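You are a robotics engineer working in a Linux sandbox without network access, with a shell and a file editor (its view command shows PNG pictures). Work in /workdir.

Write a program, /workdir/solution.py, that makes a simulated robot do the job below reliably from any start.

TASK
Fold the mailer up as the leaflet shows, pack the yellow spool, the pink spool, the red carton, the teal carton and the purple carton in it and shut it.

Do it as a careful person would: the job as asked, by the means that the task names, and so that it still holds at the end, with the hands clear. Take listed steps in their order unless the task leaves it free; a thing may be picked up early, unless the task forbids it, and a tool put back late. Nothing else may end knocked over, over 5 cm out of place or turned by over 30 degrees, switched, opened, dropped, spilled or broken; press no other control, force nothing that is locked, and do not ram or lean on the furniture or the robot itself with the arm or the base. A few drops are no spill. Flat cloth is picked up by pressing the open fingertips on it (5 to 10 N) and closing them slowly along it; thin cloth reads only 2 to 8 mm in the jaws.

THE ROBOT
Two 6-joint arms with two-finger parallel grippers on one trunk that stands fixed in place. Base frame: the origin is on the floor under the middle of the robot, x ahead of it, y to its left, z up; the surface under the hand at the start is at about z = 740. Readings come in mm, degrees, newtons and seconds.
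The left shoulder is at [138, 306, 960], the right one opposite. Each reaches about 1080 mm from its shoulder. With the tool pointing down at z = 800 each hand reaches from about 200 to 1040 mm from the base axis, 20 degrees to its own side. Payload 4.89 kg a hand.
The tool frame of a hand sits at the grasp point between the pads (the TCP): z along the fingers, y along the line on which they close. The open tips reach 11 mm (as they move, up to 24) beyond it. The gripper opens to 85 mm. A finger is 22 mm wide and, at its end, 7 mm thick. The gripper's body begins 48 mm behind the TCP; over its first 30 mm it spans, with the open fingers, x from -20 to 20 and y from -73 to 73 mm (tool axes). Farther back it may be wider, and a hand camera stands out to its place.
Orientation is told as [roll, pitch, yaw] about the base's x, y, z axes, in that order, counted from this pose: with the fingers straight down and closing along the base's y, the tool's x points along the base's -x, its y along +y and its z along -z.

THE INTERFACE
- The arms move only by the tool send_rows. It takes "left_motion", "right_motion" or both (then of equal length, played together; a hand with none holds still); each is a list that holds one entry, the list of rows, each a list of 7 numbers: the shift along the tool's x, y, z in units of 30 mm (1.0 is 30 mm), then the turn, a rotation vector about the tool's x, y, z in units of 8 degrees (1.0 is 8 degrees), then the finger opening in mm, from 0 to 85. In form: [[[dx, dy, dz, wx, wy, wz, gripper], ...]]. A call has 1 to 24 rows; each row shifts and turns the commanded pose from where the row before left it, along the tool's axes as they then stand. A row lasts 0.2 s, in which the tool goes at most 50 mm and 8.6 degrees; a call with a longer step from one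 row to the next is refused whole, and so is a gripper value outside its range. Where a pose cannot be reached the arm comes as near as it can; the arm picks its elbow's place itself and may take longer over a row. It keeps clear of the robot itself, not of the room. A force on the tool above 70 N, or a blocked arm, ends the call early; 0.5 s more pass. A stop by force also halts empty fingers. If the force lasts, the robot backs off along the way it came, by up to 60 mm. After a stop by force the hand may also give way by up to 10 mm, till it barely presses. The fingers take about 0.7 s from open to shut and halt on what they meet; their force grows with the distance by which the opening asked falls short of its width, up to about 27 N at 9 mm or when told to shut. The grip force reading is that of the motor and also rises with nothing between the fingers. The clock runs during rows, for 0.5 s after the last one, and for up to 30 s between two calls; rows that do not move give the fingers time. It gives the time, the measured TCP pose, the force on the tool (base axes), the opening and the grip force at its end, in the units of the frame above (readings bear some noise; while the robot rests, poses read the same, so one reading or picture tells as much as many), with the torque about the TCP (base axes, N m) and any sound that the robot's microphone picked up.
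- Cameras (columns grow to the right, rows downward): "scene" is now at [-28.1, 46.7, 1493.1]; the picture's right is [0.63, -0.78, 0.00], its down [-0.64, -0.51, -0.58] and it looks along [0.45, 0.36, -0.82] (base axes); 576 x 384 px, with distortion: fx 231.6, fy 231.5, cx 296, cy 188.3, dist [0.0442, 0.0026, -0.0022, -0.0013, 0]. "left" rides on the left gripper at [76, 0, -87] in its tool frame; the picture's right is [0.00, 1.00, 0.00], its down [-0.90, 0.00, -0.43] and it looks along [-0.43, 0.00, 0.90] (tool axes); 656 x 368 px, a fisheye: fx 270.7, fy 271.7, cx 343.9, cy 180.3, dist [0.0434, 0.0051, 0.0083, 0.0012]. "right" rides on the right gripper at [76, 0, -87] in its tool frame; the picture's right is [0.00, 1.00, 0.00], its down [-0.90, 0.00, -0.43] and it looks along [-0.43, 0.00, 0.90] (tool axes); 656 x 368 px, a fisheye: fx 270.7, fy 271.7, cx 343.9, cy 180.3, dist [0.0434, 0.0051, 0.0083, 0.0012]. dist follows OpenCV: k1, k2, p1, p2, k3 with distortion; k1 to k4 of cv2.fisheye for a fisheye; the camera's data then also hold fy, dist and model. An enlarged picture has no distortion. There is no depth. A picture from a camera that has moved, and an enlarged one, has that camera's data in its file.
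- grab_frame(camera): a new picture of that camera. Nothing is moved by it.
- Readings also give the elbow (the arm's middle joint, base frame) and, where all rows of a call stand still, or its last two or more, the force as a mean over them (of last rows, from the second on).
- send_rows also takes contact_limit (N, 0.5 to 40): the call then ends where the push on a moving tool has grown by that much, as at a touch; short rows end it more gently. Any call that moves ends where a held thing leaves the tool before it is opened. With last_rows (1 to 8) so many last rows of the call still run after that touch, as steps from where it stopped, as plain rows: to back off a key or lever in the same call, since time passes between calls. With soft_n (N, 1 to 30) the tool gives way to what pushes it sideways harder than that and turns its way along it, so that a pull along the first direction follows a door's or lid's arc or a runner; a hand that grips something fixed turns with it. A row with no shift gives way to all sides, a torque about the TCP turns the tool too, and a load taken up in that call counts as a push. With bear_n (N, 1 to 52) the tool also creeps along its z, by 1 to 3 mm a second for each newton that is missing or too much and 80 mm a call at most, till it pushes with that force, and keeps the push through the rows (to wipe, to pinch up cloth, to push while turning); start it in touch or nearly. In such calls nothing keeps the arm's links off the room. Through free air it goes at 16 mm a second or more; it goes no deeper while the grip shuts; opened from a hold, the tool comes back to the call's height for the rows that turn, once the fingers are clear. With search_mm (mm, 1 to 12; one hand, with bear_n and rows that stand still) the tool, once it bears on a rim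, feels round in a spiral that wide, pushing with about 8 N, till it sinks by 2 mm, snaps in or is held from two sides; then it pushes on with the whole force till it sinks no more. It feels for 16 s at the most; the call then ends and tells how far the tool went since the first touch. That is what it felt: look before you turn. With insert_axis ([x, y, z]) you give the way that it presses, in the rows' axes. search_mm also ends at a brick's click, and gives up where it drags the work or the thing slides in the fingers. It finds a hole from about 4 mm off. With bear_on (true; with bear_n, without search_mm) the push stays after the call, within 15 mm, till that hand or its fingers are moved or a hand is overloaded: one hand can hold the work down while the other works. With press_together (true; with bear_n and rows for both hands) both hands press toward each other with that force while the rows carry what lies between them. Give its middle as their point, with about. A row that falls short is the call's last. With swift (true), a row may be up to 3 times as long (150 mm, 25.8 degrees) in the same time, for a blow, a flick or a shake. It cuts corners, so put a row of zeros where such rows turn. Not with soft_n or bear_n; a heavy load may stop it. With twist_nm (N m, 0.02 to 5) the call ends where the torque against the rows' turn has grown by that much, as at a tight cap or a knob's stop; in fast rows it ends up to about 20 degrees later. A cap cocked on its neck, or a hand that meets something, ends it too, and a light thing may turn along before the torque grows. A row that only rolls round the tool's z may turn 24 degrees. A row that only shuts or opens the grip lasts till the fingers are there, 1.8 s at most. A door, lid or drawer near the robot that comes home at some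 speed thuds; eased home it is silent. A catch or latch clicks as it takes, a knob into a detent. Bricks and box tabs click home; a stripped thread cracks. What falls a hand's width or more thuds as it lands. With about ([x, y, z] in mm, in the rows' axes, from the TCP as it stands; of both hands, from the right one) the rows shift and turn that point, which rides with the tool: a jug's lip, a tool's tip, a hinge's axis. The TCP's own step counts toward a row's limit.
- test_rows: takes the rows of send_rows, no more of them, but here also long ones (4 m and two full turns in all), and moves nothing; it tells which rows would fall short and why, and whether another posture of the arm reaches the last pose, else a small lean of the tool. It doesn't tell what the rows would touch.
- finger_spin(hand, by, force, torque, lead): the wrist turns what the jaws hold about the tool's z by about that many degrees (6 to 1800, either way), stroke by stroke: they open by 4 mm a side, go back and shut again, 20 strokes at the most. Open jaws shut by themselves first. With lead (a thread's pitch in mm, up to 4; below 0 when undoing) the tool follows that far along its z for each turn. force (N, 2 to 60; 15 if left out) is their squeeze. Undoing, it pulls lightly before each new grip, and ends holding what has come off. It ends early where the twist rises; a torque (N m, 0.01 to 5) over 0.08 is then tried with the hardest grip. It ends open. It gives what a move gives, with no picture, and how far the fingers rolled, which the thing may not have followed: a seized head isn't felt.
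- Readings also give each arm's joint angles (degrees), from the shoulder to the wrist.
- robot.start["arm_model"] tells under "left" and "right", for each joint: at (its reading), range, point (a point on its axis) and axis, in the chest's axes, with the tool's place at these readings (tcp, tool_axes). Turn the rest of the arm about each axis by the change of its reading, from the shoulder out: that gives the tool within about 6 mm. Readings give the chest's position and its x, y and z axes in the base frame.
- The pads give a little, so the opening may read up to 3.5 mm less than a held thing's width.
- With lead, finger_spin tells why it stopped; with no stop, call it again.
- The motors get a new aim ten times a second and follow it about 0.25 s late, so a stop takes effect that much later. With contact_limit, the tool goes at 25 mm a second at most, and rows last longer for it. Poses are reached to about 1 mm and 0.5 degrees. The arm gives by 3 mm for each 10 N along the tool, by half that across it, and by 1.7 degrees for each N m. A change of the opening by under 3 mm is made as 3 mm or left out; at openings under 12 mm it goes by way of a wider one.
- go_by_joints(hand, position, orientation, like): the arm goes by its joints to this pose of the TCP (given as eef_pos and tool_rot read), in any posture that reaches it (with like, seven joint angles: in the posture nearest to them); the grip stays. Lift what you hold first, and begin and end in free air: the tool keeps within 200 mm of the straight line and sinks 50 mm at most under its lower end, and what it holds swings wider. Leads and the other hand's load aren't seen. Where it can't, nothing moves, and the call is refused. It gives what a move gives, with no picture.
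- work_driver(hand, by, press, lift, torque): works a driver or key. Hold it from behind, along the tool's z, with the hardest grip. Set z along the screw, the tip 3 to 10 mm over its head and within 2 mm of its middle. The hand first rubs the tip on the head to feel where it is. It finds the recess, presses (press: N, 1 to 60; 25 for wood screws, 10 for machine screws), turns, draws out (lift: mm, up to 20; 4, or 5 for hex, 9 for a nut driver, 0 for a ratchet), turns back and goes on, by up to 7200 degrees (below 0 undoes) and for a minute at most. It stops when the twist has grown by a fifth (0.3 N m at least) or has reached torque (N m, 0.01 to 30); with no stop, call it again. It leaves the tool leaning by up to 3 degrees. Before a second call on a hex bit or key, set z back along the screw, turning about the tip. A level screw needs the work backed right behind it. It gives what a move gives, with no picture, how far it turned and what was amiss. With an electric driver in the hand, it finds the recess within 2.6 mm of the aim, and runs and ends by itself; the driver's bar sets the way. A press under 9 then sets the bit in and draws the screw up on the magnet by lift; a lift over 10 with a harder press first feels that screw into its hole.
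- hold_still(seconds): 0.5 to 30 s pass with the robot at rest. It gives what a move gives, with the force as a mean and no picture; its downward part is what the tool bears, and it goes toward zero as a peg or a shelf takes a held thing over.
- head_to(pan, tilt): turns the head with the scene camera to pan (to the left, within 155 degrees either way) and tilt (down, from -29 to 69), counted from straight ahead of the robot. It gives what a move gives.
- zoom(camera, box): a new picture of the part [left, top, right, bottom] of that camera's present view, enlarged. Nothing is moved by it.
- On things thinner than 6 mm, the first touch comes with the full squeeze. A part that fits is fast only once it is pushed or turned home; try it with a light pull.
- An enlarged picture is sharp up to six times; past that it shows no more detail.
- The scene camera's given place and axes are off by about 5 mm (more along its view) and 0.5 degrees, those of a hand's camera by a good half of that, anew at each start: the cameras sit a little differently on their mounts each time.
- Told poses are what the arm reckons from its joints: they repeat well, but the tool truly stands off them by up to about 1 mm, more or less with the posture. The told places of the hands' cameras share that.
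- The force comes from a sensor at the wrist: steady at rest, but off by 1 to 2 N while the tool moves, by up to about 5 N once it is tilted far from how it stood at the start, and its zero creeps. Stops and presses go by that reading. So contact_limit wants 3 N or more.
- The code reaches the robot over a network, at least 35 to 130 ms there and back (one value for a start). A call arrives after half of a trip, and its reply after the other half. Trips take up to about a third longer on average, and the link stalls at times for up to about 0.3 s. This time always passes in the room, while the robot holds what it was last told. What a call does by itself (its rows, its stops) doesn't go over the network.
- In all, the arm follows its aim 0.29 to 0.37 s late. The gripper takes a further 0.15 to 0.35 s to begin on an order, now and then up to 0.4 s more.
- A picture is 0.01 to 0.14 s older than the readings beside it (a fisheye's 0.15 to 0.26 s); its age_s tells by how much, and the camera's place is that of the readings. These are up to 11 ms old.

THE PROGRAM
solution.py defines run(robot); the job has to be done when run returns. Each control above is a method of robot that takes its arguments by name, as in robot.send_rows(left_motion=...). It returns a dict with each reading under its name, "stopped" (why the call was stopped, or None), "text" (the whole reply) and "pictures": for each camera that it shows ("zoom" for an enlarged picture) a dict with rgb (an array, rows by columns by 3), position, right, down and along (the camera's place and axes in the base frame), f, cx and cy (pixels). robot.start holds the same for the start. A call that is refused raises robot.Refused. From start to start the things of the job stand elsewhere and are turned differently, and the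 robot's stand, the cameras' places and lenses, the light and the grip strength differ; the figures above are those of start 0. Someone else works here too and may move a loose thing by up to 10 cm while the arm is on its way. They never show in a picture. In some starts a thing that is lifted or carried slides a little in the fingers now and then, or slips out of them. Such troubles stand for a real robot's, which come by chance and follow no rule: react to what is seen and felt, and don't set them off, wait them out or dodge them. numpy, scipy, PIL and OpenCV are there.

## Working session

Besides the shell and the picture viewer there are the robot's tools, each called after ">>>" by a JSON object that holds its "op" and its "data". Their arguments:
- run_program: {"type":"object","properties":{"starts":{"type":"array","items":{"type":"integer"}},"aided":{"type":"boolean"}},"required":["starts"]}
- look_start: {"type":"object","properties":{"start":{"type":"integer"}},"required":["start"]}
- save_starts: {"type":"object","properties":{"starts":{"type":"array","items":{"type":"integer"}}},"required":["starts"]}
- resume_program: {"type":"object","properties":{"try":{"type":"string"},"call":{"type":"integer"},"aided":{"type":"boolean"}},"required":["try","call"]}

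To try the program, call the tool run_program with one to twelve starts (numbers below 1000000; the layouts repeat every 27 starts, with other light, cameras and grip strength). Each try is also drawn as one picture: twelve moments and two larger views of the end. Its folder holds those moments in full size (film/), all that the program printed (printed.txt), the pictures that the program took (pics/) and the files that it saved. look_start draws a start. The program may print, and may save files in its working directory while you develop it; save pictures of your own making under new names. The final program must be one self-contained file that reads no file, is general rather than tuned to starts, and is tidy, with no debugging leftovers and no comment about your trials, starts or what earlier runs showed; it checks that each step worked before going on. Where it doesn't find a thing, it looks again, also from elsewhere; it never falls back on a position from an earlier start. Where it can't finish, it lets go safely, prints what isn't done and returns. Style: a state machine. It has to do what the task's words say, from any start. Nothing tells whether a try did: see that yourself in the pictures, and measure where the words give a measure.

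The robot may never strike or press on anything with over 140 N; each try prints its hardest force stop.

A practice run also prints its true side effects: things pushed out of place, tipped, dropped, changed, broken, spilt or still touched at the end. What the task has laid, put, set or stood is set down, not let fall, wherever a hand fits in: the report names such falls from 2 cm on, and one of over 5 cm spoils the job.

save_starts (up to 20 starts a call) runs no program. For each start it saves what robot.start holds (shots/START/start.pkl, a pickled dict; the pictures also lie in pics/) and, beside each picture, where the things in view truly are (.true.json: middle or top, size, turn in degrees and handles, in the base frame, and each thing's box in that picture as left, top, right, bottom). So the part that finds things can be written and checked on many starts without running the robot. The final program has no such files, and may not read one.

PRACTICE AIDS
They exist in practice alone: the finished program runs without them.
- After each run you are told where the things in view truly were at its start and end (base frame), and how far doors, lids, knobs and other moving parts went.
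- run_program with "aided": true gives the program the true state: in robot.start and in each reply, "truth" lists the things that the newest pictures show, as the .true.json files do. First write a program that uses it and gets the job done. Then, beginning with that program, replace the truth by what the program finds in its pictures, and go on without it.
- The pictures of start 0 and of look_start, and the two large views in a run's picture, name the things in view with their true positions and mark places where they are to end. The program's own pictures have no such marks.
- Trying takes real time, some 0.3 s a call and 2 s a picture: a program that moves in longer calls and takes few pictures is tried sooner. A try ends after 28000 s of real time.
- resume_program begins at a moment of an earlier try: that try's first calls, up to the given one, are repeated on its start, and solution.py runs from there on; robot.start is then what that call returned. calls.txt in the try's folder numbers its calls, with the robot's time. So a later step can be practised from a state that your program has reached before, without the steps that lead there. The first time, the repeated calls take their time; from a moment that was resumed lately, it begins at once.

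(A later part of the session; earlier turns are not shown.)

>>> {"op": "run_program", "data": {"starts": [2,8,12,15,23,26], "aided": true}}

```text
start 2: the program ran to its end; ended at 643 s after 382 calls; force stops 0; side effects: none; picture: runs/052_start2/film.png
truly, at the start (base frame, mm): mailer middle [673.0, 45.0, 741.0], turned -137.0 degrees; yellow spool middle [812.0, 258.0, 748.0], turned -116.0 degrees; mailer inside top [674.0, 44.0, 743.0], turned -137.0 degrees; pink spool middle [952.0, 188.0, 748.0], turned -91.0 degrees; red carton middle [299.0, -112.0, 748.0], turned -108.0 degrees; teal carton middle [452.0, -68.0, 748.0], turned 93.0 degrees; purple carton middle [641.0, -209.0, 748.0], turned 85.0 degrees; mailer inner wall middle [571.0, 155.0, 741.0], turned to -0.0 degrees (shut 90.0, open 0.0); mailer left front ear middle [699.0, 202.0, 741.0], turned to -0.0 degrees (shut 90.0, open 0.0); mailer wall top middle [590.0, 135.0, 741.0], turned to -0.0 degrees (shut 90.0, open 0.0); mailer right lid wing middle [717.0, -172.0, 741.0], turned to 0.0 degrees (shut 90.0, open 0.0); mailer front wall middle [608.0, 115.0, 741.0], turned to -0.0 degrees (shut 90.0, open 0.0); mailer right back ear middle [646.0, -110.0, 741.0], turned to 0.0 degrees (shut 90.0, open 0.0); mailer left side middle [765.0, 130.0, 741.0], turned to 0.0 degrees (shut 90.0, open 0.0); mailer right side middle [581.0, -40.0, 741.0], turned to 0.0 degrees (shut 90.0, open 0.0); mailer right front ear middle [515.0, 31.0, 741.0], turned to -0.0 degrees (shut 90.0, open 0.0)
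truly, at the end (base frame, mm): mailer middle [554.0, 23.0, 742.0], turned -89.0 degrees; yellow spool middle [812.0, 258.0, 748.0], turned -116.0 degrees; mailer inside top [556.0, 23.0, 743.0], turned -89.0 degrees; pink spool middle [952.0, 188.0, 748.0], turned -91.0 degrees; red carton middle [299.0, -112.0, 748.0], turned -108.0 degrees; teal carton middle [403.0, -164.0, 748.0], turned 92.0 degrees; purple carton middle [641.0, -209.0, 748.0], turned 85.0 degrees; mailer left front ear middle [484.0, 95.0, 766.0], turned to 86.8 degrees (shut 90.0, open 0.0); mailer right front ear middle [486.0, -50.0, 766.0], turned to 87.1 degrees (shut 90.0, open 0.0); mailer left side middle [553.0, 125.0, 766.0], turned to 89.3 degrees (shut 90.0, open 0.0)
truly, parts that move: mailer inner wall turns from 90 (shut) to 0 (open) degrees: -0 at the start, -0 to 102.6 on the way, 60 at the end; mailer left front ear turns from 90 (shut) to 0 (open) degrees: -0 at the start, -62.8 to 145.6 on the way, 86.8 at the end; mailer wall top turns from 90 (shut) to 0 (open) degrees: -0 at the start, -0 to 97.3 on the way, 54.3 at the end; mailer right lid wing turns from 90 (shut) to 0 (open) degrees: 0 at the start, 0 to 0 on the way, 0 at the end; mailer front wall turns from 90 (shut) to 0 (open) degrees: -0 at the start, -0 to 90.2 on the way, 51.1 at the end; mailer right back ear turns from 90 (shut) to 0 (open) degrees: 0 at the start, -66.7 to 162.9 on the way, 93.1 at the end; mailer left side turns from 90 (shut) to 0 (open) degrees: 0 at the start, 0 to 156 on the way, 89.3 at the end; mailer right side turns from 90 (shut) to 0 (open) degrees: 0 at the start, 0 to 157.3 on the way, 89.7 at the end
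Trouble trying to roll over the front wall and lock its tabs: the tabs do not click home.
Trouble trying to roll over the front wall and lock its tabs: the fingertip does not catch the card's edge.
Trouble trying to roll over the front wall and lock its tabs: the fingertip does not catch the card's edge.
Trouble trying to roll over the front wall and lock its tabs: the fingertip does not catch the card's edge.
Trouble trying to make room to work: the mailer is not to be seen.
Trouble trying to roll over the front wall and lock its tabs: the fingertip does not catch the card's edge.
Not done: roll over the front wall and lock its tabs, crease the wings, crease the flap, fold up the back wall, pack the things, shut the lid.

start 8: the program ran to its end; ended at 924 s after 563 calls; force stops 0; side effects: none; picture: runs/052_start8/film.png
truly, at the start (base frame, mm): mailer middle [399.0, 426.0, 741.0], turned -93.0 degrees; yellow spool middle [316.0, 686.0, 748.0], turned -153.0 degrees; mailer inside top [400.0, 426.0, 743.0], turned -93.0 degrees; pink spool middle [414.0, 646.0, 748.0], turned -96.0 degrees; red carton middle [429.0, 120.0, 748.0], turned 171.0 degrees; teal carton middle [552.0, 79.0, 748.0], turned -72.0 degrees; purple carton middle [658.0, 245.0, 748.0], turned 34.0 degrees; mailer left back ear middle [500.0, 547.0, 741.0], turned to 0.0 degrees (shut 90.0, open 0.0); mailer left lid wing middle [594.0, 531.0, 741.0], turned to 0.0 degrees (shut 90.0, open 0.0); mailer left side middle [405.0, 552.0, 741.0], turned to 0.0 degrees (shut 90.0, open 0.0); mailer back wall middle [494.0, 421.0, 741.0], turned to -0.0 degrees (shut 90.0, open 0.0); leaflet middle [701.0, 817.0, 873.0], turned -93.0 degrees; mailer lid middle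 [585.0, 416.0, 741.0], turned to -0.0 degrees (shut 90.0, open 0.0); mailer left front ear middle [308.0, 557.0, 741.0], turned to -0.0 degrees (shut 90.0, open 0.0); mailer lid flap middle [671.0, 412.0, 741.0], turned to 0.0 degrees (shut 90.0, open 0.0); mailer front wall middle [303.0, 431.0, 741.0], turned to -0.0 degrees (shut 90.0, open 0.0)
truly, at the end (base frame, mm): mailer middle [489.0, 160.0, 741.0], turned -88.0 degrees; yellow spool middle [316.0, 686.0, 748.0], turned -153.0 degrees; mailer inside top [491.0, 160.0, 743.0], turned -88.0 degrees; pink spool middle [414.0, 646.0, 748.0], turned -96.0 degrees; red carton middle [493.0, 161.0, 751.0], turned 92.0 degrees; teal carton middle [453.0, 160.0, 751.0], turned -89.0 degrees; purple carton middle [534.0, 162.0, 751.0], turned -88.0 degrees
truly, parts that move: mailer left back ear turns from 90 (shut) to 0 (open) degrees: 0 at the start, -57.5 to 164.6 on the way, 93.9 at the end; mailer left lid wing turns from 90 (shut) to 0 (open) degrees: 0 at the start, 0 to 162 on the way, 94 at the end; mailer left side turns from 90 (shut) to 0 (open) degrees: 0 at the start, 0 to 154.4 on the way, 89.7 at the end; mailer back wall turns from 90 (shut) to 0 (open) degrees: -0 at the start, -0.6 to 40.4 on the way, 40.4 at the end; mailer lid turns from 90 (shut) to 0 (open) degrees: -0 at the start, -0 to 10.3 on the way, 0.5 at the end; mailer left front ear turns from 90 (shut) to 0 (open) degrees: -0 at the start, -57.6 to 145.6 on the way, 89.6 at the end; mailer lid flap turns from 90 (shut) to 0 (open) degrees: 0 at the start, 0 to 89.5 on the way, 48.9 at the end; mailer front wall turns from 90 (shut) to 0 (open) degrees: -0 at the start, -0 to 92.5 on the way, 89.4 at the end
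Trouble trying to make room to work: the teal carton cannot be gripped.
Trouble trying to pack the things: the teal carton is not in its place.
Trouble trying to make room to work: the teal carton is not to be seen.
Trouble trying to make room to work: the teal carton is not to be seen.
Trouble trying to make room to work: the teal carton is not to be seen.
Trouble trying to make room to work: the teal carton is not to be seen.
Not done: pack the things, shut the lid.

start 12: the program ran to its end; ended at 927 s after 541 calls; force stops 0; side effects: none; picture: runs/052_start12/film.png
truly, at the start (base frame, mm): mailer middle [587.0, 353.0, 741.0], turned -54.0 degrees; yellow spool middle [507.0, 595.0, 748.0], turned -47.0 degrees; mailer inside top [588.0, 354.0, 743.0], turned -54.0 degrees; pink spool middle [371.0, 529.0, 748.0], turned -120.0 degrees; red carton middle [579.0, 55.0, 748.0], turned -107.0 degrees; teal carton middle [431.0, 72.0, 748.0], turned 156.0 degrees; purple carton middle [758.0, 126.0, 748.0], turned -62.0 degrees; mailer right front ear middle [582.0, 194.0, 741.0], turned to -0.0 degrees (shut 90.0, open 0.0); mailer inner wall middle [466.0, 265.0, 741.0], turned to -0.0 degrees (shut 90.0, open 0.0); mailer wall top middle [487.0, 281.0, 741.0], turned to -0.0 degrees (shut 90.0, open 0.0); mailer front wall middle [509.0, 297.0, 741.0], turned to -0.0 degrees (shut 90.0, open 0.0); mailer right side middle [661.0, 251.0, 741.0], turned to 0.0 degrees (shut 90.0, open 0.0); mailer left side middle [513.0, 455.0, 741.0], turned to 0.0 degrees (shut 90.0, open 0.0); mailer left back ear middle [590.0, 510.0, 741.0], turned to 0.0 degrees (shut 90.0, open 0.0); mailer left front ear middle [434.0, 397.0, 741.0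], turned to -0.0 degrees (shut 90.0, open 0.0); mailer left lid wing middle [672.0, 557.0, 741.0], turned to 0.0 degrees (shut 90.0, open 0.0)
truly, at the end (base frame, mm): mailer middle [560.0, 97.0, 741.0], turned -64.0 degrees; yellow spool middle [507.0, 595.0, 748.0], turned -47.0 degrees; mailer inside top [562.0, 98.0, 743.0], turned -64.0 degrees; pink spool middle [371.0, 529.0, 748.0], turned -120.0 degrees; red carton middle [566.0, 98.0, 751.0], turned -64.0 degrees; teal carton middle [529.0, 83.0, 751.0], turned 115.0 degrees; purple carton middle [603.0, 117.0, 751.0], turned -64.0 degrees; mailer left side middle [516.0, 189.0, 766.0], turned to 89.2 degrees (shut 90.0, open 0.0)
truly, parts that move: mailer right front ear turns from 90 (shut) to 0 (open) degrees: -0 at the start, -57.4 to 146.5 on the way, 89.6 at the end; mailer inner wall turns from 90 (shut) to 0 (open) degrees: -0 at the start, -0 to 121.4 on the way, 90.2 at the end; mailer wall top turns from 90 (shut) to 0 (open) degrees: -0 at the start, -0 to 89 on the way, 89 at the end; mailer front wall turns from 90 (shut) to 0 (open) degrees: -0 at the start, -0 to 92.7 on the way, 89.4 at the end; mailer right side turns from 90 (shut) to 0 (open) degrees: 0 at the start, 0 to 154.4 on the way, 89.2 at the end; mailer left side turns from 90 (shut) to 0 (open) degrees: 0 at the start, 0 to 154.6 on the way, 89.2 at the end; mailer left back ear turns from 90 (shut) to 0 (open) degrees: 0 at the start, -58.1 to 164 on the way, 93.7 at the end; mailer left front ear turns from 90 (shut) to 0 (open) degrees: -0 at the start, -58.2 to 145.3 on the way, 89.6 at the end
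Trouble trying to pack the things: the teal carton is not in its place.
Trouble trying to make room to work: the teal carton is not to be seen.
Trouble trying to make room to work: the teal carton is not to be seen.
Trouble trying to make room to work: the teal carton is not to be seen.
Trouble trying to make room to work: the teal carton is not to be seen.
Trouble trying to make room to work: the teal carton is not to be seen.
Not done: pack the things, shut the lid.

start 15: the program ran to its end; ended at 436 s after 325 calls; force stops 0; side effects: none; picture: runs/052_start15/film.png
truly, at the start (base frame, mm): mailer middle [675.0, 67.0, 741.0], turned 17.0 degrees; yellow spool middle [833.0, 251.0, 748.0], turned 171.0 degrees; mailer inside top [674.0, 68.0, 743.0], turned 17.0 degrees; pink spool middle [895.0, 195.0, 748.0], turned 71.0 degrees; red carton middle [456.0, -34.0, 748.0], turned -164.0 degrees; teal carton middle [620.0, -204.0, 748.0], turned 4.0 degrees; purple carton middle [407.0, -76.0, 748.0], turned -47.0 degrees; mailer lid flap middle [596.0, 327.0, 741.0], turned to 0.0 degrees (shut 90.0, open 0.0); mailer right lid wing middle [731.0, 281.0, 741.0], turned to 0.0 degrees (shut 90.0, open 0.0); mailer lid middle [621.0, 245.0, 741.0], turned to -0.0 degrees (shut 90.0, open 0.0); mailer left front ear middle [582.0, -63.0, 741.0], turned to -0.0 degrees (shut 90.0, open 0.0); mailer right back ear middle [768.0, 194.0, 741.0], turned to 0.0 degrees (shut 90.0, open 0.0); mailer back wall middle [647.0, 158.0, 741.0], turned to -0.0 degrees (shut 90.0, open 0.0); mailer left lid wing middle [510.0, 215.0, 741.0], turned to 0.0 degrees (shut 90.0, open 0.0); mailer inner wall middle [718.0, -77.0, 741.0], turned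 to -0.0 degrees (shut 90.0, open 0.0); mailer left side middle [554.0, 30.0, 741.0], turned to 0.0 degrees (shut 90.0, open 0.0)
truly, at the end (base frame, mm): mailer middle [573.0, 10.0, 742.0], turned -46.0 degrees; yellow spool middle [833.0, 251.0, 748.0], turned 171.0 degrees; mailer inside top [574.0, 11.0, 743.0], turned -46.0 degrees; pink spool middle [895.0, 195.0, 748.0], turned 71.0 degrees; red carton middle [306.0, -69.0, 748.0], turned -164.0 degrees; teal carton middle [620.0, -204.0, 748.0], turned 4.0 degrees; purple carton middle [450.0, -225.0, 748.0], turned -48.0 degrees; mailer inner wall middle [465.0, -94.0, 742.0], turned to 0.0 degrees (shut 90.0, open 0.0); mailer left side middle [486.0, 101.0, 742.0], turned to 0.0 degrees (shut 90.0, open 0.0); mailer left back ear middle [555.0, 167.0, 742.0], turned to 0.0 degrees (shut 90.0, open 0.0); mailer wall top middle [484.0, -75.0, 742.0], turned to 0.0 degrees (shut 90.0, open 0.0); mailer left front ear middle [416.0, 33.0, 742.0], turned to 0.0 degrees (shut 90.0, open 0.0); mailer front wall middle [504.0, -56.0, 742.0], turned to 0.0 degrees (shut 90.0, open 0.0); mailer right front ear middle [590.0, -148.0, 742.0], turned to 0.0 degrees (shut 90.0, open 0.0); mailer left lid wing middle [630.0, 224.0, 742.0], turned to 0.0 degrees (shut 90.0, open 0.0)
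truly, parts that move: mailer lid flap turns from 90 (shut) to 0 (open) degrees: 0 at the start, 0 to 0 on the way, 0 at the end; mailer right lid wing turns from 90 (shut) to 0 (open) degrees: 0 at the start, 0 to 0 on the way, 0 at the end; mailer lid turns from 90 (shut) to 0 (open) degrees: -0 at the start, -0 to -0 on the way, 0 at the end; mailer left front ear turns from 90 (shut) to 0 (open) degrees: -0 at the start, -0 to -0 on the way, 0 at the end; mailer right back ear turns from 90 (shut) to 0 (open) degrees: 0 at the start, 0 to 0 on the way, 0 at the end; mailer back wall turns from 90 (shut) to 0 (open) degrees: -0 at the start, -0 to -0 on the way, -0 at the end; mailer left lid wing turns from 90 (shut) to 0 (open) degrees: 0 at the start, 0 to 0 on the way, 0 at the end; mailer inner wall turns from 90 (shut) to 0 (open) degrees: -0 at the start, -0 to -0 on the way, 0 at the end
Trouble trying to make room to work: the yellow spool cannot be gripped.
Trouble trying to make room to work: the yellow spool cannot be gripped.
Trouble trying to make room to work: the yellow spool cannot be gripped.
Trouble trying to make room to work: the yellow spool cannot be gripped.
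Trouble trying to make room to work: the yellow spool cannot be gripped.
Not done: fold up the sides, fold in the ears, roll over the front wall and lock its tabs, crease the wings, crease the flap, fold up the back wall, pack the things, shut the lid.

start 23: the program ran to its end; ended at 972 s after 565 calls; force stops 0; side effects: none; picture: runs/052_start23/film.png
truly, at the start (base frame, mm): mailer middle [776.0, 58.0, 741.0], turned -159.0 degrees; yellow spool middle [983.0, 252.0, 748.0], turned -49.0 degrees; mailer inside top [776.0, 57.0, 743.0], turned -159.0 degrees; pink spool middle [834.0, 255.0, 748.0], turned 116.0 degrees; red carton middle [553.0, -198.0, 748.0], turned -24.0 degrees; teal carton middle [533.0, -53.0, 748.0], turned 162.0 degrees; purple carton middle [627.0, -153.0, 748.0], turned -162.0 degrees; mailer right lid wing middle [735.0, -159.0, 741.0], turned to 0.0 degrees (shut 90.0, open 0.0); mailer lid flap middle [872.0, -196.0, 741.0], turned to 0.0 degrees (shut 90.0, open 0.0); mailer lid middle [842.0, -116.0, 741.0], turned to -0.0 degrees (shut 90.0, open 0.0); mailer right front ear middle [624.0, 105.0, 741.0], turned to -0.0 degrees (shut 90.0, open 0.0); mailer right back ear middle [692.0, -75.0, 741.0], turned to 0.0 degrees (shut 90.0, open 0.0); mailer inner wall middle [723.0, 199.0, 741.0], turned to -0.0 degrees (shut 90.0, open 0.0); mailer wall top middle [732.0, 174.0, 741.0], turned to -0.0 degrees (shut 90.0, open 0.0); mailer front wall middle [742.0, 148.0, 741.0], turned to -0.0 degrees (shut 90.0, open 0.0); mailer back wall middle [810.0, -31.0, 741.0], turned to -0.0 degrees (shut 90.0, open 0.0)
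truly, at the end (base frame, mm): mailer middle [650.0, -124.0, 741.0], turned -49.0 degrees; yellow spool middle [983.0, 252.0, 748.0], turned -49.0 degrees; mailer inside top [651.0, -123.0, 743.0], turned -49.0 degrees; pink spool middle [865.0, 284.0, 748.0], turned 116.0 degrees; red carton middle [653.0, -121.0, 751.0], turned -49.0 degrees; teal carton middle [623.0, -148.0, 751.0], turned 131.0 degrees; purple carton middle [684.0, -94.0, 751.0], turned 131.0 degrees
truly, parts that move: mailer right lid wing turns from 90 (shut) to 0 (open) degrees: 0 at the start, 0 to 159.6 on the way, 92.7 at the end; mailer lid flap turns from 90 (shut) to 0 (open) degrees: 0 at the start, 0 to 89.4 on the way, 49.3 at the end; mailer lid turns from 90 (shut) to 0 (open) degrees: -0 at the start, -0 to 13.3 on the way, 3 at the end; mailer right front ear turns from 90 (shut) to 0 (open) degrees: -0 at the start, -49.2 to 144.6 on the way, 89.6 at the end; mailer right back ear turns from 90 (shut) to 0 (open) degrees: 0 at the start, -49.1 to 163.7 on the way, 93.7 at the end; mailer inner wall turns from 90 (shut) to 0 (open) degrees: -0 at the start, -0 to 121.9 on the way, 89.1 at the end; mailer wall top turns from 90 (shut) to 0 (open) degrees: -0 at the start, -0 to 90.7 on the way, 90.1 at the end; mailer front wall turns from 90 (shut) to 0 (open) degrees: -0 at the start, -0 to 92.2 on the way, 89.4 at the end
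Trouble trying to pack the things: the teal carton is not in its place.
Trouble trying to make room to work: the teal carton is not to be seen.
Trouble trying to make room to work: the teal carton is not to be seen.
Trouble trying to make room to work: the teal carton is not to be seen.
Trouble trying to make room to work: the teal carton is not to be seen.
Trouble trying to make room to work: the teal carton is not to be seen.
Not done: pack the things, shut the lid.

start 26: the program ran to its end; ended at 671 s after 415 calls; force stops 0; side effects: none; picture: runs/052_start26/film.png
truly, at the start (base frame, mm): mailer middle [693.0, -156.0, 741.0], turned 151.0 degrees; yellow spool middle [890.0, 164.0, 748.0], turned -114.0 degrees; mailer inside top [692.0, -158.0, 743.0], turned 151.0 degrees; pink spool middle [766.0, 142.0, 748.0], turned 90.0 degrees; red carton middle [536.0, 93.0, 748.0], turned -142.0 degrees; teal carton middle [441.0, -175.0, 748.0], turned -171.0 degrees; purple carton middle [462.0, -53.0, 748.0], turned 131.0 degrees; mailer lid middle [603.0, -319.0, 741.0], turned to 0.0 degrees (shut 90.0, open 0.0); mailer lid flap middle [561.0, -395.0, 741.0], turned to 0.0 degrees (shut 90.0, open 0.0); mailer left lid wing middle [702.0, -378.0, 741.0], turned to 0.0 degrees (shut 90.0, open 0.0); mailer back wall middle [647.0, -240.0, 741.0], turned to -0.0 degrees (shut 90.0, open 0.0); mailer right lid wing middle [501.0, -266.0, 741.0], turned to 0.0 degrees (shut 90.0, open 0.0); mailer left back ear middle [757.0, -300.0, 741.0], turned to 0.0 degrees (shut 90.0, open 0.0); mailer right back ear middle [537.0, -179.0, 741.0], turned to 0.0 degrees (shut 90.0, open 0.0); mailer left side middle [803.0, -217.0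, 741.0], turned to 0.0 degrees (shut 90.0, open 0.0); mailer right side middle [583.0, -95.0, 741.0], turned to 0.0 degrees (shut 90.0, open 0.0)
truly, at the end (base frame, mm): mailer middle [560.0, -128.0, 742.0], turned -104.0 degrees; yellow spool middle [890.0, 164.0, 748.0], turned -114.0 degrees; mailer inside top [561.0, -128.0, 743.0], turned -104.0 degrees; pink spool middle [766.0, 142.0, 748.0], turned 90.0 degrees; red carton middle [536.0, 93.0, 748.0], turned -142.0 degrees; teal carton middle [339.0, -212.0, 748.0], turned -172.0 degrees; purple carton middle [628.0, 142.0, 748.0], turned 132.0 degrees; mailer right side middle [535.0, -227.0, 766.0], turned to 88.3 degrees (shut 90.0, open 0.0); mailer right front ear middle [474.0, -182.0, 766.0], turned to 86.0 degrees (shut 90.0, open 0.0)
truly, parts that move: mailer lid turns from 90 (shut) to 0 (open) degrees: 0 at the start, 0 to 0 on the way, 0 at the end; mailer lid flap turns from 90 (shut) to 0 (open) degrees: 0 at the start, 0 to 0 on the way, 0 at the end; mailer left lid wing turns from 90 (shut) to 0 (open) degrees: 0 at the start, 0 to 0 on the way, 0 at the end; mailer back wall turns from 90 (shut) to 0 (open) degrees: -0 at the start, -0.3 to -0 on the way, -0 at the end; mailer right lid wing turns from 90 (shut) to 0 (open) degrees: 0 at the start, 0 to 0 on the way, 0 at the end; mailer left back ear turns from 90 (shut) to 0 (open) degrees: 0 at the start, -60.5 to 164.4 on the way, 94.1 at the end; mailer right back ear turns from 90 (shut) to 0 (open) degrees: 0 at the start, -60.3 to 165.8 on the way, 94.8 at the end; mailer left side turns from 90 (shut) to 0 (open) degrees: 0 at the start, 0 to 155.4 on the way, 88.3 at the end
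Trouble trying to roll over the front wall and lock its tabs: the tabs do not click home.
Trouble trying to roll over the front wall and lock its tabs: the fingertip does not catch the card's edge.
Trouble trying to roll over the front wall and lock its tabs: the fingertip does not catch the card's edge.
Trouble trying to roll over the front wall and lock its tabs: the fingertip does not catch the card's edge.
Trouble trying to roll over the front wall and lock its tabs: the fingertip does not catch the card's edge.
Not done: roll over the front wall and lock its tabs, crease the wings, crease the flap, fold up the back wall, pack the things, shut the lid.
```

```bash
cd /workdir && grep -n "##\|!!" runs/052_start2/log.txt | head -30 | cut -c1-120; a=$(grep -m1 "## fold_front" runs/052_start2/log.txt | awk '{print $4}'); dev/lg 052 2 $((a+12)) $((a+48)) 190 | sed -e 's/lbe=[0-9]* //; s/rbe=[0-9]* //'; a=$(grep -m1 "## fold_front" runs/052_start26/log.txt | awk '{print $4}'); dev/lg 052 26 $((a+12)) $((a+48)) 190 | sed -e 's/lbe=[0-9]* //; s/rbe=[0-9]* //'
```

```text
1:## survey call 0 t 0.0 cpu 1
2:## calibrate call 3 t 0.0 cpu 3
16:## arrange call 21 t 56.0 cpu 28
18:## put_aside teal carton call 23 t 56.0 cpu 29
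19:## pick teal carton call 23 t 56.0 cpu 34
34:## arrange call 37 t 98.6 cpu 37
36:## slide call 39 t 98.6 cpu 38
45:## arrange call 53 t 115.0 cpu 39
47:## slide call 56 t 115.0 cpu 40
56:## arrange call 70 t 128.5 cpu 41
58:## calibrate call 73 t 128.5 cpu 42
70:## fold_side call 86 t 163.2 cpu 44
87:## fold_side call 109 t 198.0 cpu 46
104:## fold_ears call 132 t 230.4 cpu 47
117:## fold_ears call 150 t 262.2 cpu 49
130:## fold_front call 168 t 294.4 cpu 50
164:!! FAILED fold_front the tabs do not click home
167:## arrange call 211 t 372.9 cpu 51
169:## fold_front call 214 t 372.9 cpu 52
194:!! FAILED fold_front the fingertip does not catch the card's edge
197:## arrange call 247 t 429.8 cpu 54
201:## fold_front call 256 t 437.7 cpu 57
227:!! FAILED fold_front the fingertip does not catch the card's edge
230:## arrange call 290 t 496.9 cpu 59
234:## fold_front call 299 t 504.8 cpu 61
260:!! FAILED fold_front the fingertip does not catch the card's edge
263:## arrange call 333 t 563.7 cpu 63
266:!! FAILED locate the mailer is not to be seen
267:!! FAILED arrange the mailer is not to be seen
270:## arrange call 345 t 577.2 cpu 65
 180 311.7 lift_edge:1166 r[24.6 -177.5 -0.2] F[-0.6 -10.7 9.3] w0.0 | ls=82 rfe=82 rs=82 
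 181 312.8 lift_edge:1166 r[25.1 -177.2 -0.1] F[-0.5 -14.2 10.5] w0.0 | ls=82 rfe=82 rs=82 
 182 315.7 lift_edge:1172 r[25.2 -158.5 34.8] F[1.3 -16.5 10.3] w0.0 | iw=28 ls=82 rfe=82 rs=82 wt=19 
 183 316.7 lift_edge:1174 r[25.3 -164.7 31.8] F[0. -3.9 1.3] w0.0 | fw=3 iw=20 ls=82 rfe=82 rs=82 wt=14 
 184 318.6 roll_front:1222 r[25.1 -185. -0.1] F[0.1 -0.9 1.6] w0.0 | iw=10 ls=82 rfe=82 rs=82 wt=5 
 185 322.9 roll_front:1223 r[24.6 -56.8 78.5] F[0.2 -1.8 4.4] w0.0 | fw=80 iw=35 ls=82 rfe=88 rs=82 wt=24 
 186 325.4 roll_front:1226 r[24.4 -39.4 52.3] F[-0.2 0.8 7.7] w0.0 | fw=88 iw=43 ls=85 rfe=92 rs=85 wt=60 
 187 328.8 pinch_front:1233 l[-59.6 -62. 75.1] F[1. -0.3 -0.4] w40.0 | fw=88 iw=42 lfe=92 ls=85 rfe=92 rs=85 wt=62 
 188 330.9 pinch_front:1235 l[-59.6 -60.9 44.1] F[1. -1. 4.5] w40.0 | fw=90 iw=42 lfe=94 ls=87 rfe=94 rs=87 wt=72 
 189 333.8 pinch_front:1236 l[-59.3 -60.8 18.6] F[1.4 -0.6 -0.7] w25.6 | fw=89 iw=57 lfe=90 ls=90 rfe=90 rs=90 wt=97 stopped in row 9 (left hand): the held thing left the tool;
 190 334.9 pinch_front:1236 l[-59.8 -60.9 18.3] F[0.2 0.1 3.1] w25.6 | fw=89 iw=57 lfe=90 ls=90 rfe=90 rs=90 wt=97 
 191 336.0 pinch_front:1237 r[24.9 -63.5 67.2] F[-0.1 -0.5 0.3] w0.0 | fw=89 iw=58 lfe=90 ls=90 rfe=90 rs=90 wt=97 
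 192 338.0 pinch_front:1238 l[-60. -67.3 17.9] F[1.2 -1.3 2.3] w19.6 | fw=89 iw=78 lfe=90 ls=90 rfe=90 rs=90 wt=85 
 193 339.7 pinch_front:1239 l[-60.4 -67.7 17.9] F[0.9 -1.7 4.] w17.6 | fw=89 iw=88 lfe=90 ls=90 rfe=90 rs=90 wt=79 
 198 348.9 press_tabs:1249 r[24.6 -63.6 58.] F[0.3 -0.4 0.9] w0.0 | fw=90 iw=96 lfe=90 ls=90 rfe=90 rs=90 wt=74 
 199 350.8 press_tabs:1251 l[-60.2 -68.7 17.8] F[0.7 -3.9 9.4] w15.2 r[24.6 -62.5 52.6] F[0.4 1.8 6.2] w0.0 | fw=89 iw=97 lfe=90 ls=90 rfe=90 rs=90 wt=74 
 200 352.4 press_tabs:1251 l[-60.2 -68.9 17.8] F[0.4 -7.2 13.] w14.8 r[24.8 -61.5 49.4] F[0.4 4.2 4.6] w0.0 | fw=89 iw=98 lfe=90 ls=90 rfe=90 rs=90 wt=74 
 201 353.9 press_tabs:1251 l[-60.2 -68.9 17.8] F[0.3 -6.8 12.7] w14.8 r[24.7 -61.3 48.8] F[0.1 3.4 10.] w0.0 | fw=89 iw=98 lfe=90 ls=90 rfe=90 rs=90 wt=73 
 202 355.4 press_tabs:1251 l[-60.2 -69. 17.8] F[0.2 -6.4 12.5] w14.4 r[24.7 -61.3 48.8] F[1. 1.8 17.7] w0.0 | fw=89 iw=99 lfe=90 ls=90 rfe=90 rs=90 wt=73 
 203 356.9 press_tabs:1251 l[-60.2 -69. 17.8] F[0.6 -6.1 12.5] w14.4 r[24.6 -61.2 48.8] F[1.2 0.1 24.4] w0.0 | fw=89 iw=100 lfe=90 ls=90 rfe=90 rs=90 wt=73 
 204 358.5 press_tabs:1251 l[-60.1 -69. 17.7] F[0.5 -5.4 12.3] w14.0 r[24.7 -61.1 48.8] F[1.8 -1.2 31.6] w0.0 | fw=89 iw=100 lfe=90 ls=90 rfe=90 rs=90 wt=72 
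 205 360.0 press_tabs:1251 l[-60.1 -68.9 17.7] F[0.6 -4.1 11.9] w14.0 r[24.7 -60.7 48.8] F[2.2 -1. 40.9] w0.0 | fw=90 iw=101 lfe=90 ls=90 rfe=90 rs=90 wt=71 
 206 362.6 press_tabs:1254 l[-60.2 -69.3 17.6] F[1.2 -3.4 -1.9] w13.2 | fw=89 iw=103 lfe=90 ls=90 rfe=90 rs=90 wt=71 
 207 364.5 press_tabs:1255 l[-60.3 -68.9 17.9] F[1.1 -0.9 -0.7] w40.0 | fw=89 iw=102 lfe=90 ls=90 rfe=90 rs=90 wt=72 
 208 366.8 rise:1110 l[-60. -68.9 89.8] F[1.4 -1.2 -1.5] w40.0 | fw=89 iw=102 lfe=90 ls=90 rfe=90 rs=90 wt=72 
 209 367.9 rise:1110 r[24. -61.6 77.7] F[-0.1 -0.5 0.3] w0.0 | fw=51 iw=60 lfe=87 ls=90 rfe=87 rs=90 wt=54 
!! FAILED fold_front the tabs do not click home
 210 370.6 let_go:1433 l[-60. -67.9 100.1] F[0.7 -0.9 -1.4] w62.0 | fw=51 iw=60 lfe=87 ls=90 rfe=87 rs=90 wt=54 
 211 372.9 let_go:1433 r[23.9 -61.6 100.] F[-0.1 0.3 0.5] w0.0 | fw=51 iw=60 lfe=87 ls=90 rfe=87 rs=90 wt=54 
## arrange call 211 t 372.9 cpu 51
## fold_front call 214 t 372.9 cpu 52
 215 378.3 approach:1449 l[10.4 20.3 89.8] F[0.3 -0.2 -0.4] w0.0 r[25.3 -185.4 80.4] F[-0.4 -0.2 0.3] w0.0 | fw=51 iw=60 ls=90 rfe=87 rs=90 wt=54 
 218 365.1 lift_edge:1166 l[-23.9 -176.2 0.1] F[-0.3 -8. 4.9] w0.0 | lfe=82 ls=81 rs=81 
 219 366.4 lift_edge:1166 l[-24.1 -176. 0.1] F[0.4 -11.3 6.1] w0.0 | lfe=82 ls=81 rs=81 
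 220 367.5 lift_edge:1166 l[-24.2 -175.8 0.1] F[0.5 -12.5 6.3] w0.0 | lfe=82 ls=81 rs=81 
 221 370.4 lift_edge:1172 l[-24.8 -157.6 35.] F[-2.1 -16.7 10.4] w0.0 | iw=32 lfe=82 ls=81 rs=81 wt=16 
 222 371.3 lift_edge:1174 l[-24.7 -164.5 31.7] F[-1. -4.4 0.6] w0.0 | fw=2 iw=24 lfe=82 ls=81 rs=81 wt=11 
 223 373.2 roll_front:1222 l[-24.8 -185.3 1.3] F[-1.2 -0.4 0.3] w0.0 | iw=12 lfe=82 ls=81 rs=81 wt=3 
 224 377.5 roll_front:1223 l[-24.5 -57.5 80.1] F[1.1 -2.8 3.9] w0.0 | fw=77 iw=46 lfe=87 ls=81 rs=81 wt=18 
 225 380.0 roll_front:1226 l[-24.4 -39.7 53.4] F[-0. -0.6 5.7] w0.0 | fw=89 iw=87 lfe=90 ls=81 rs=81 wt=19 
 226 383.3 pinch_front:1233 r[60.7 -62. 75.4] F[0.3 1.1 0.8] w40.0 | fw=89 iw=89 lfe=90 ls=81 rfe=90 rs=81 wt=18 
 227 385.4 pinch_front:1235 r[60.4 -59.3 46.4] F[-0.3 3.1 10.9] w41.2 | fw=89 iw=98 lfe=89 ls=81 rfe=89 rs=81 wt=17 
 228 388.9 pinch_front:1236 r[59.9 -58.2 33.3] F[-0.3 -1.5 46.1] w33.1 | fw=91 iw=111 lfe=91 ls=85 rfe=91 rs=85 wt=31 
 229 390.6 pinch_front:1237 l[-24.3 -63.9 67.8] F[0.5 -0.4 0.2] w0.0 | fw=89 iw=114 lfe=90 ls=87 rfe=90 rs=87 wt=45 
 230 391.9 pinch_front:1238 r[60.7 -67.8 16.1] F[0.5 0. 0.6] w12.8 | fw=91 iw=125 lfe=90 ls=87 rfe=90 rs=87 wt=48 
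 231 394.3 pinch_front:1239 r[60.9 -68.6 16.4] F[0.3 0.7 1.1] w9.2 | fw=91 iw=122 lfe=90 ls=88 rfe=90 rs=88 wt=58 
 232 395.2 press_tabs:1249 l[-24.1 -63.4 59.2] F[-0.4 -1.2 0.4] w0.0 | fw=91 iw=121 lfe=90 ls=88 rfe=90 rs=88 wt=58 
 233 397.1 press_tabs:1251 l[-24.4 -63. 55.2] F[-1. -1.7 9.1] w0.0 r[60.9 -68.5 16.3] F[3.8 0.6 9.] w9.2 | fw=90 iw=120 lfe=90 ls=88 rfe=90 rs=88 wt=59 
 234 398.6 press_tabs:1251 l[-24.4 -62.9 54.8] F[-1.9 -1.1 14.7] w0.0 r[60.9 -68.5 16.3] F[3.4 0.9 8.6] w9.2 | fw=90 iw=120 lfe=90 ls=88 rfe=90 rs=88 wt=59 
 235 400.1 press_tabs:1251 l[-24.4 -62.9 54.6] F[-2.2 -2.6 21.1] w0.0 r[60.9 -68.5 16.2] F[3.1 1.2 8.] w9.2 | fw=90 iw=120 lfe=90 ls=88 rfe=90 rs=88 wt=60 
 236 401.6 press_tabs:1251 l[-24.6 -59.9 49.9] F[-1.4 4.9 16.5] w0.0 r[60.5 -69.1 16.2] F[2.8 -1.4 8.2] w9.2 | fw=90 iw=119 lfe=90 ls=88 rfe=90 rs=88 wt=61 
 237 403.1 press_tabs:1251 l[-24.7 -59.9 50.] F[0. 3. 21.7] w0.0 r[60.4 -69.1 16.2] F[1.5 -2.6 10.1] w9.2 | fw=90 iw=119 lfe=90 ls=88 rfe=90 rs=88 wt=61 
 238 404.6 press_tabs:1251 l[-24.7 -59.9 49.9] F[-0.4 1. 28.7] w0.0 r[60.5 -69. 16.2] F[1.2 -2. 9.6] w9.2 | fw=90 iw=119 lfe=90 ls=88 rfe=90 rs=88 wt=61 
 239 406.1 press_tabs:1251 l[-24.7 -59.9 49.9] F[-1.2 1.8 34.7] w0.0 r[60.5 -69. 16.2] F[1.3 -1.8 9.5] w9.2 | fw=90 iw=118 lfe=90 ls=88 rfe=90 rs=88 wt=62 
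 240 408.2 press_tabs:1254 r[60.4 -68.8 15.7] F[-0.2 0.7 1.8] w13.2 | fw=90 iw=106 lfe=90 ls=88 rfe=90 rs=88 wt=71 
 241 410.3 press_tabs:1255 r[60.4 -69.1 15.9] F[0.4 0.7 1.5] w40.0 | fw=90 iw=106 lfe=90 ls=88 rfe=90 rs=88 wt=71 
 242 412.6 rise:1110 r[61.1 -69.6 89.9] F[-0.4 0.6 1.3] w40.0 | fw=90 iw=106 lfe=90 ls=88 rfe=90 rs=88 wt=71 
 243 413.7 rise:1110 l[-23.9 -60.5 78.9] F[-0.1 -0.2 -0.3] w0.0 | fw=52 iw=70 lfe=86 ls=88 rfe=86 rs=88 wt=39 
!! FAILED fold_front the tabs do not click home
 244 416.0 let_go:1433 l[-24. -60.3 100.4] F[-0.5 -1. -0.1] w0.0 | fw=52 iw=70 lfe=86 ls=88 rfe=86 rs=88 wt=39 
 245 419.4 let_go:1433 r[60.8 -69.3 100.4] F[0.8 0.3 1.] w61.9 | fw=52 iw=70 lfe=86 ls=88 rfe=86 rs=88 wt=39 
## arrange call 245 t 419.4 cpu 63
## fold_front call 248 t 419.4 cpu 63
 249 423.6 approach:1449 l[-24.9 -185.3 80.8] F[-0.3 0. 0.4] w0.0 r[-10.2 19.1 89.8] F[0.2 -0.5 0.5] w0.0 | fw=52 iw=70 lfe=86 ls=88 rfe=86 rs=88 wt=39 
```

```bash
cd /workdir && grep -n "##\|!!\|items" runs/052_start15/log.txt | head -24 | cut -c1-220; a=$(grep -m1 "## pick yellow" runs/052_start15/log.txt | awk '{print $6}'); dev/lg 052 15 $a $((a+22)) 170; echo; grep -n "!!" -B14 runs/052_start8/log.txt | head -16 | sed 's/stops so far.*//' | cut -c1-170
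```

```text
1:## survey call 0 t 0.0 cpu 1
2:## calibrate call 3 t 0.0 cpu 3
16:   items yellow[834. 253.   0.]e[1. 2.] pink[897. 197.   0.]e[2. 2.] red[460. -35.  12.]e[ 4. -1.] teal[ 625. -199.    4.]e[5. 5.] purple[410. -77. 132.]e[ 3. -1.]
17:## arrange call 23 t 58.7 cpu 27
19:## put_aside red carton call 25 t 58.7 cpu 29
20:## pick red carton call 25 t 58.7 cpu 34
28:   items red[458. -32.  16.]e[2. 2.]
34:   items red[308. -68.  16.]e[2. 1.]
35:## arrange call 39 t 104.2 cpu 37
37:## put_aside purple carton call 40 t 104.2 cpu 38
38:## pick purple carton call 40 t 104.2 cpu 43
43:## search_item purple carton call 46 t 122.8 cpu 44
50:   items purple[ 497. -124.  132.]e[ 2. -2.]
56:   items purple[ 452. -228.  132.]e[ 2. -3.]
57:## arrange call 62 t 147.0 cpu 48
59:## slide call 63 t 147.0 cpu 48
69:## arrange call 82 t 166.9 cpu 50
71:## slide call 85 t 166.9 cpu 51
80:## arrange call 99 t 183.8 cpu 52
82:## put_aside yellow spool call 102 t 183.8 cpu 53
83:## pick yellow spool call 102 t 183.8 cpu 58
88:## search_item yellow spool call 108 t 201.1 cpu 58
92:## search_item yellow spool call 116 t 208.4 cpu 59
96:## search_item yellow spool call 124 t 215.8 cpu 59
 103 194.3 park:1415 r[50.9 -397.9 291.2] F[0.4 0.6 -0.4] w0.0 | 
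 104 196.5 pick:1575 l[5.3 354.1 78.4] F[-0.4 0.1 -0.3] w71.9 | 
 106 198.7 pick:1579 l[7.1 354.4 22.3] F[0.4 0.3 0.4] w71.9 | 
 108 201.1 centred:1599 l[7.1 354.2 128.5] F[0.6 0.4 0.] w71.9 | 
## search_item yellow spool call 108 t 201.1 cpu 58
 112 203.8 pick:1575 l[7.3 354.4 78.5] F[-0.3 -0.4 0.6] w71.9 | 
 114 206.0 pick:1579 l[6.9 354.1 22.4] F[0.3 0.3 -0.6] w71.9 | 
 116 208.4 centred:1599 l[7. 354. 128.4] F[0.3 0.4 -0.6] w71.9 | 
## search_item yellow spool call 116 t 208.4 cpu 59
 120 211.2 pick:1575 l[7.1 354.1 78.1] F[-0.8 0.2 0.3] w71.9 | 
 122 213.4 pick:1579 l[8. 354.9 22.6] F[0.7 -0.3 -0.1] w71.9 | 
 124 215.8 centred:1599 l[7.9 354.9 128.] F[-0.1 -0.5 -0.2] w71.9 | 
## search_item yellow spool call 124 t 215.8 cpu 59

43-  49 111.8 centred:1599 r[338.  173.8 128.6] F[ 0.4 -1.4 -1.2] w74.5 |  
44-## search_item teal carton call 49 t 111.8 cpu 37
45-  53 115.4 pick:1575 r[335.8 176.1  78.9] F[-0.4  0.3  1.4] w74.5 |  
46-  55 117.5 pick:1579 r[338.1 173.1  22.7] F[-0.3  0.9 -1.2] w74.5 |  
47-  57 119.8 centred:1599 r[338.  173.4 128.3] F[ 0.3  0.7 -1.2] w74.5 |  
48-## search_item teal carton call 57 t 119.8 cpu 39
49-  61 123.2 pick:1575 r[334.4 176.7  78.2] F[ 0.1 -0.9  0. ] w74.5 |  
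50-  63 125.3 pick:1579 r[337.9 174.   22.5] F[-0.2  0.9  0.1] w74.5 |  
51-  65 127.6 centred:1599 r[337.7 174.1 128.5] F[-0.5  1.  -0.3] w74.5 |  
52-## search_item teal carton call 65 t 127.6 cpu 41
53-  69 131.2 pick:1575 r[335.5 176.6  78.3] F[0.7 0.  0.5] w74.5 |  
54-  71 133.3 pick:1579 r[337.7 173.8  22.4] F[-0.6 -0.3  0.1] w74.5 |  
55-  73 135.6 centred:1599 r[338.3 173.4 128.5] F[-0.9 -0.3  0.2] w74.5 |  
56-## search_item teal carton call 73 t 135.6 cpu 43
57:!! FAILED pick the teal carton cannot be gripped
58:!! FAILED put_aside the teal carton cannot be gripped
```

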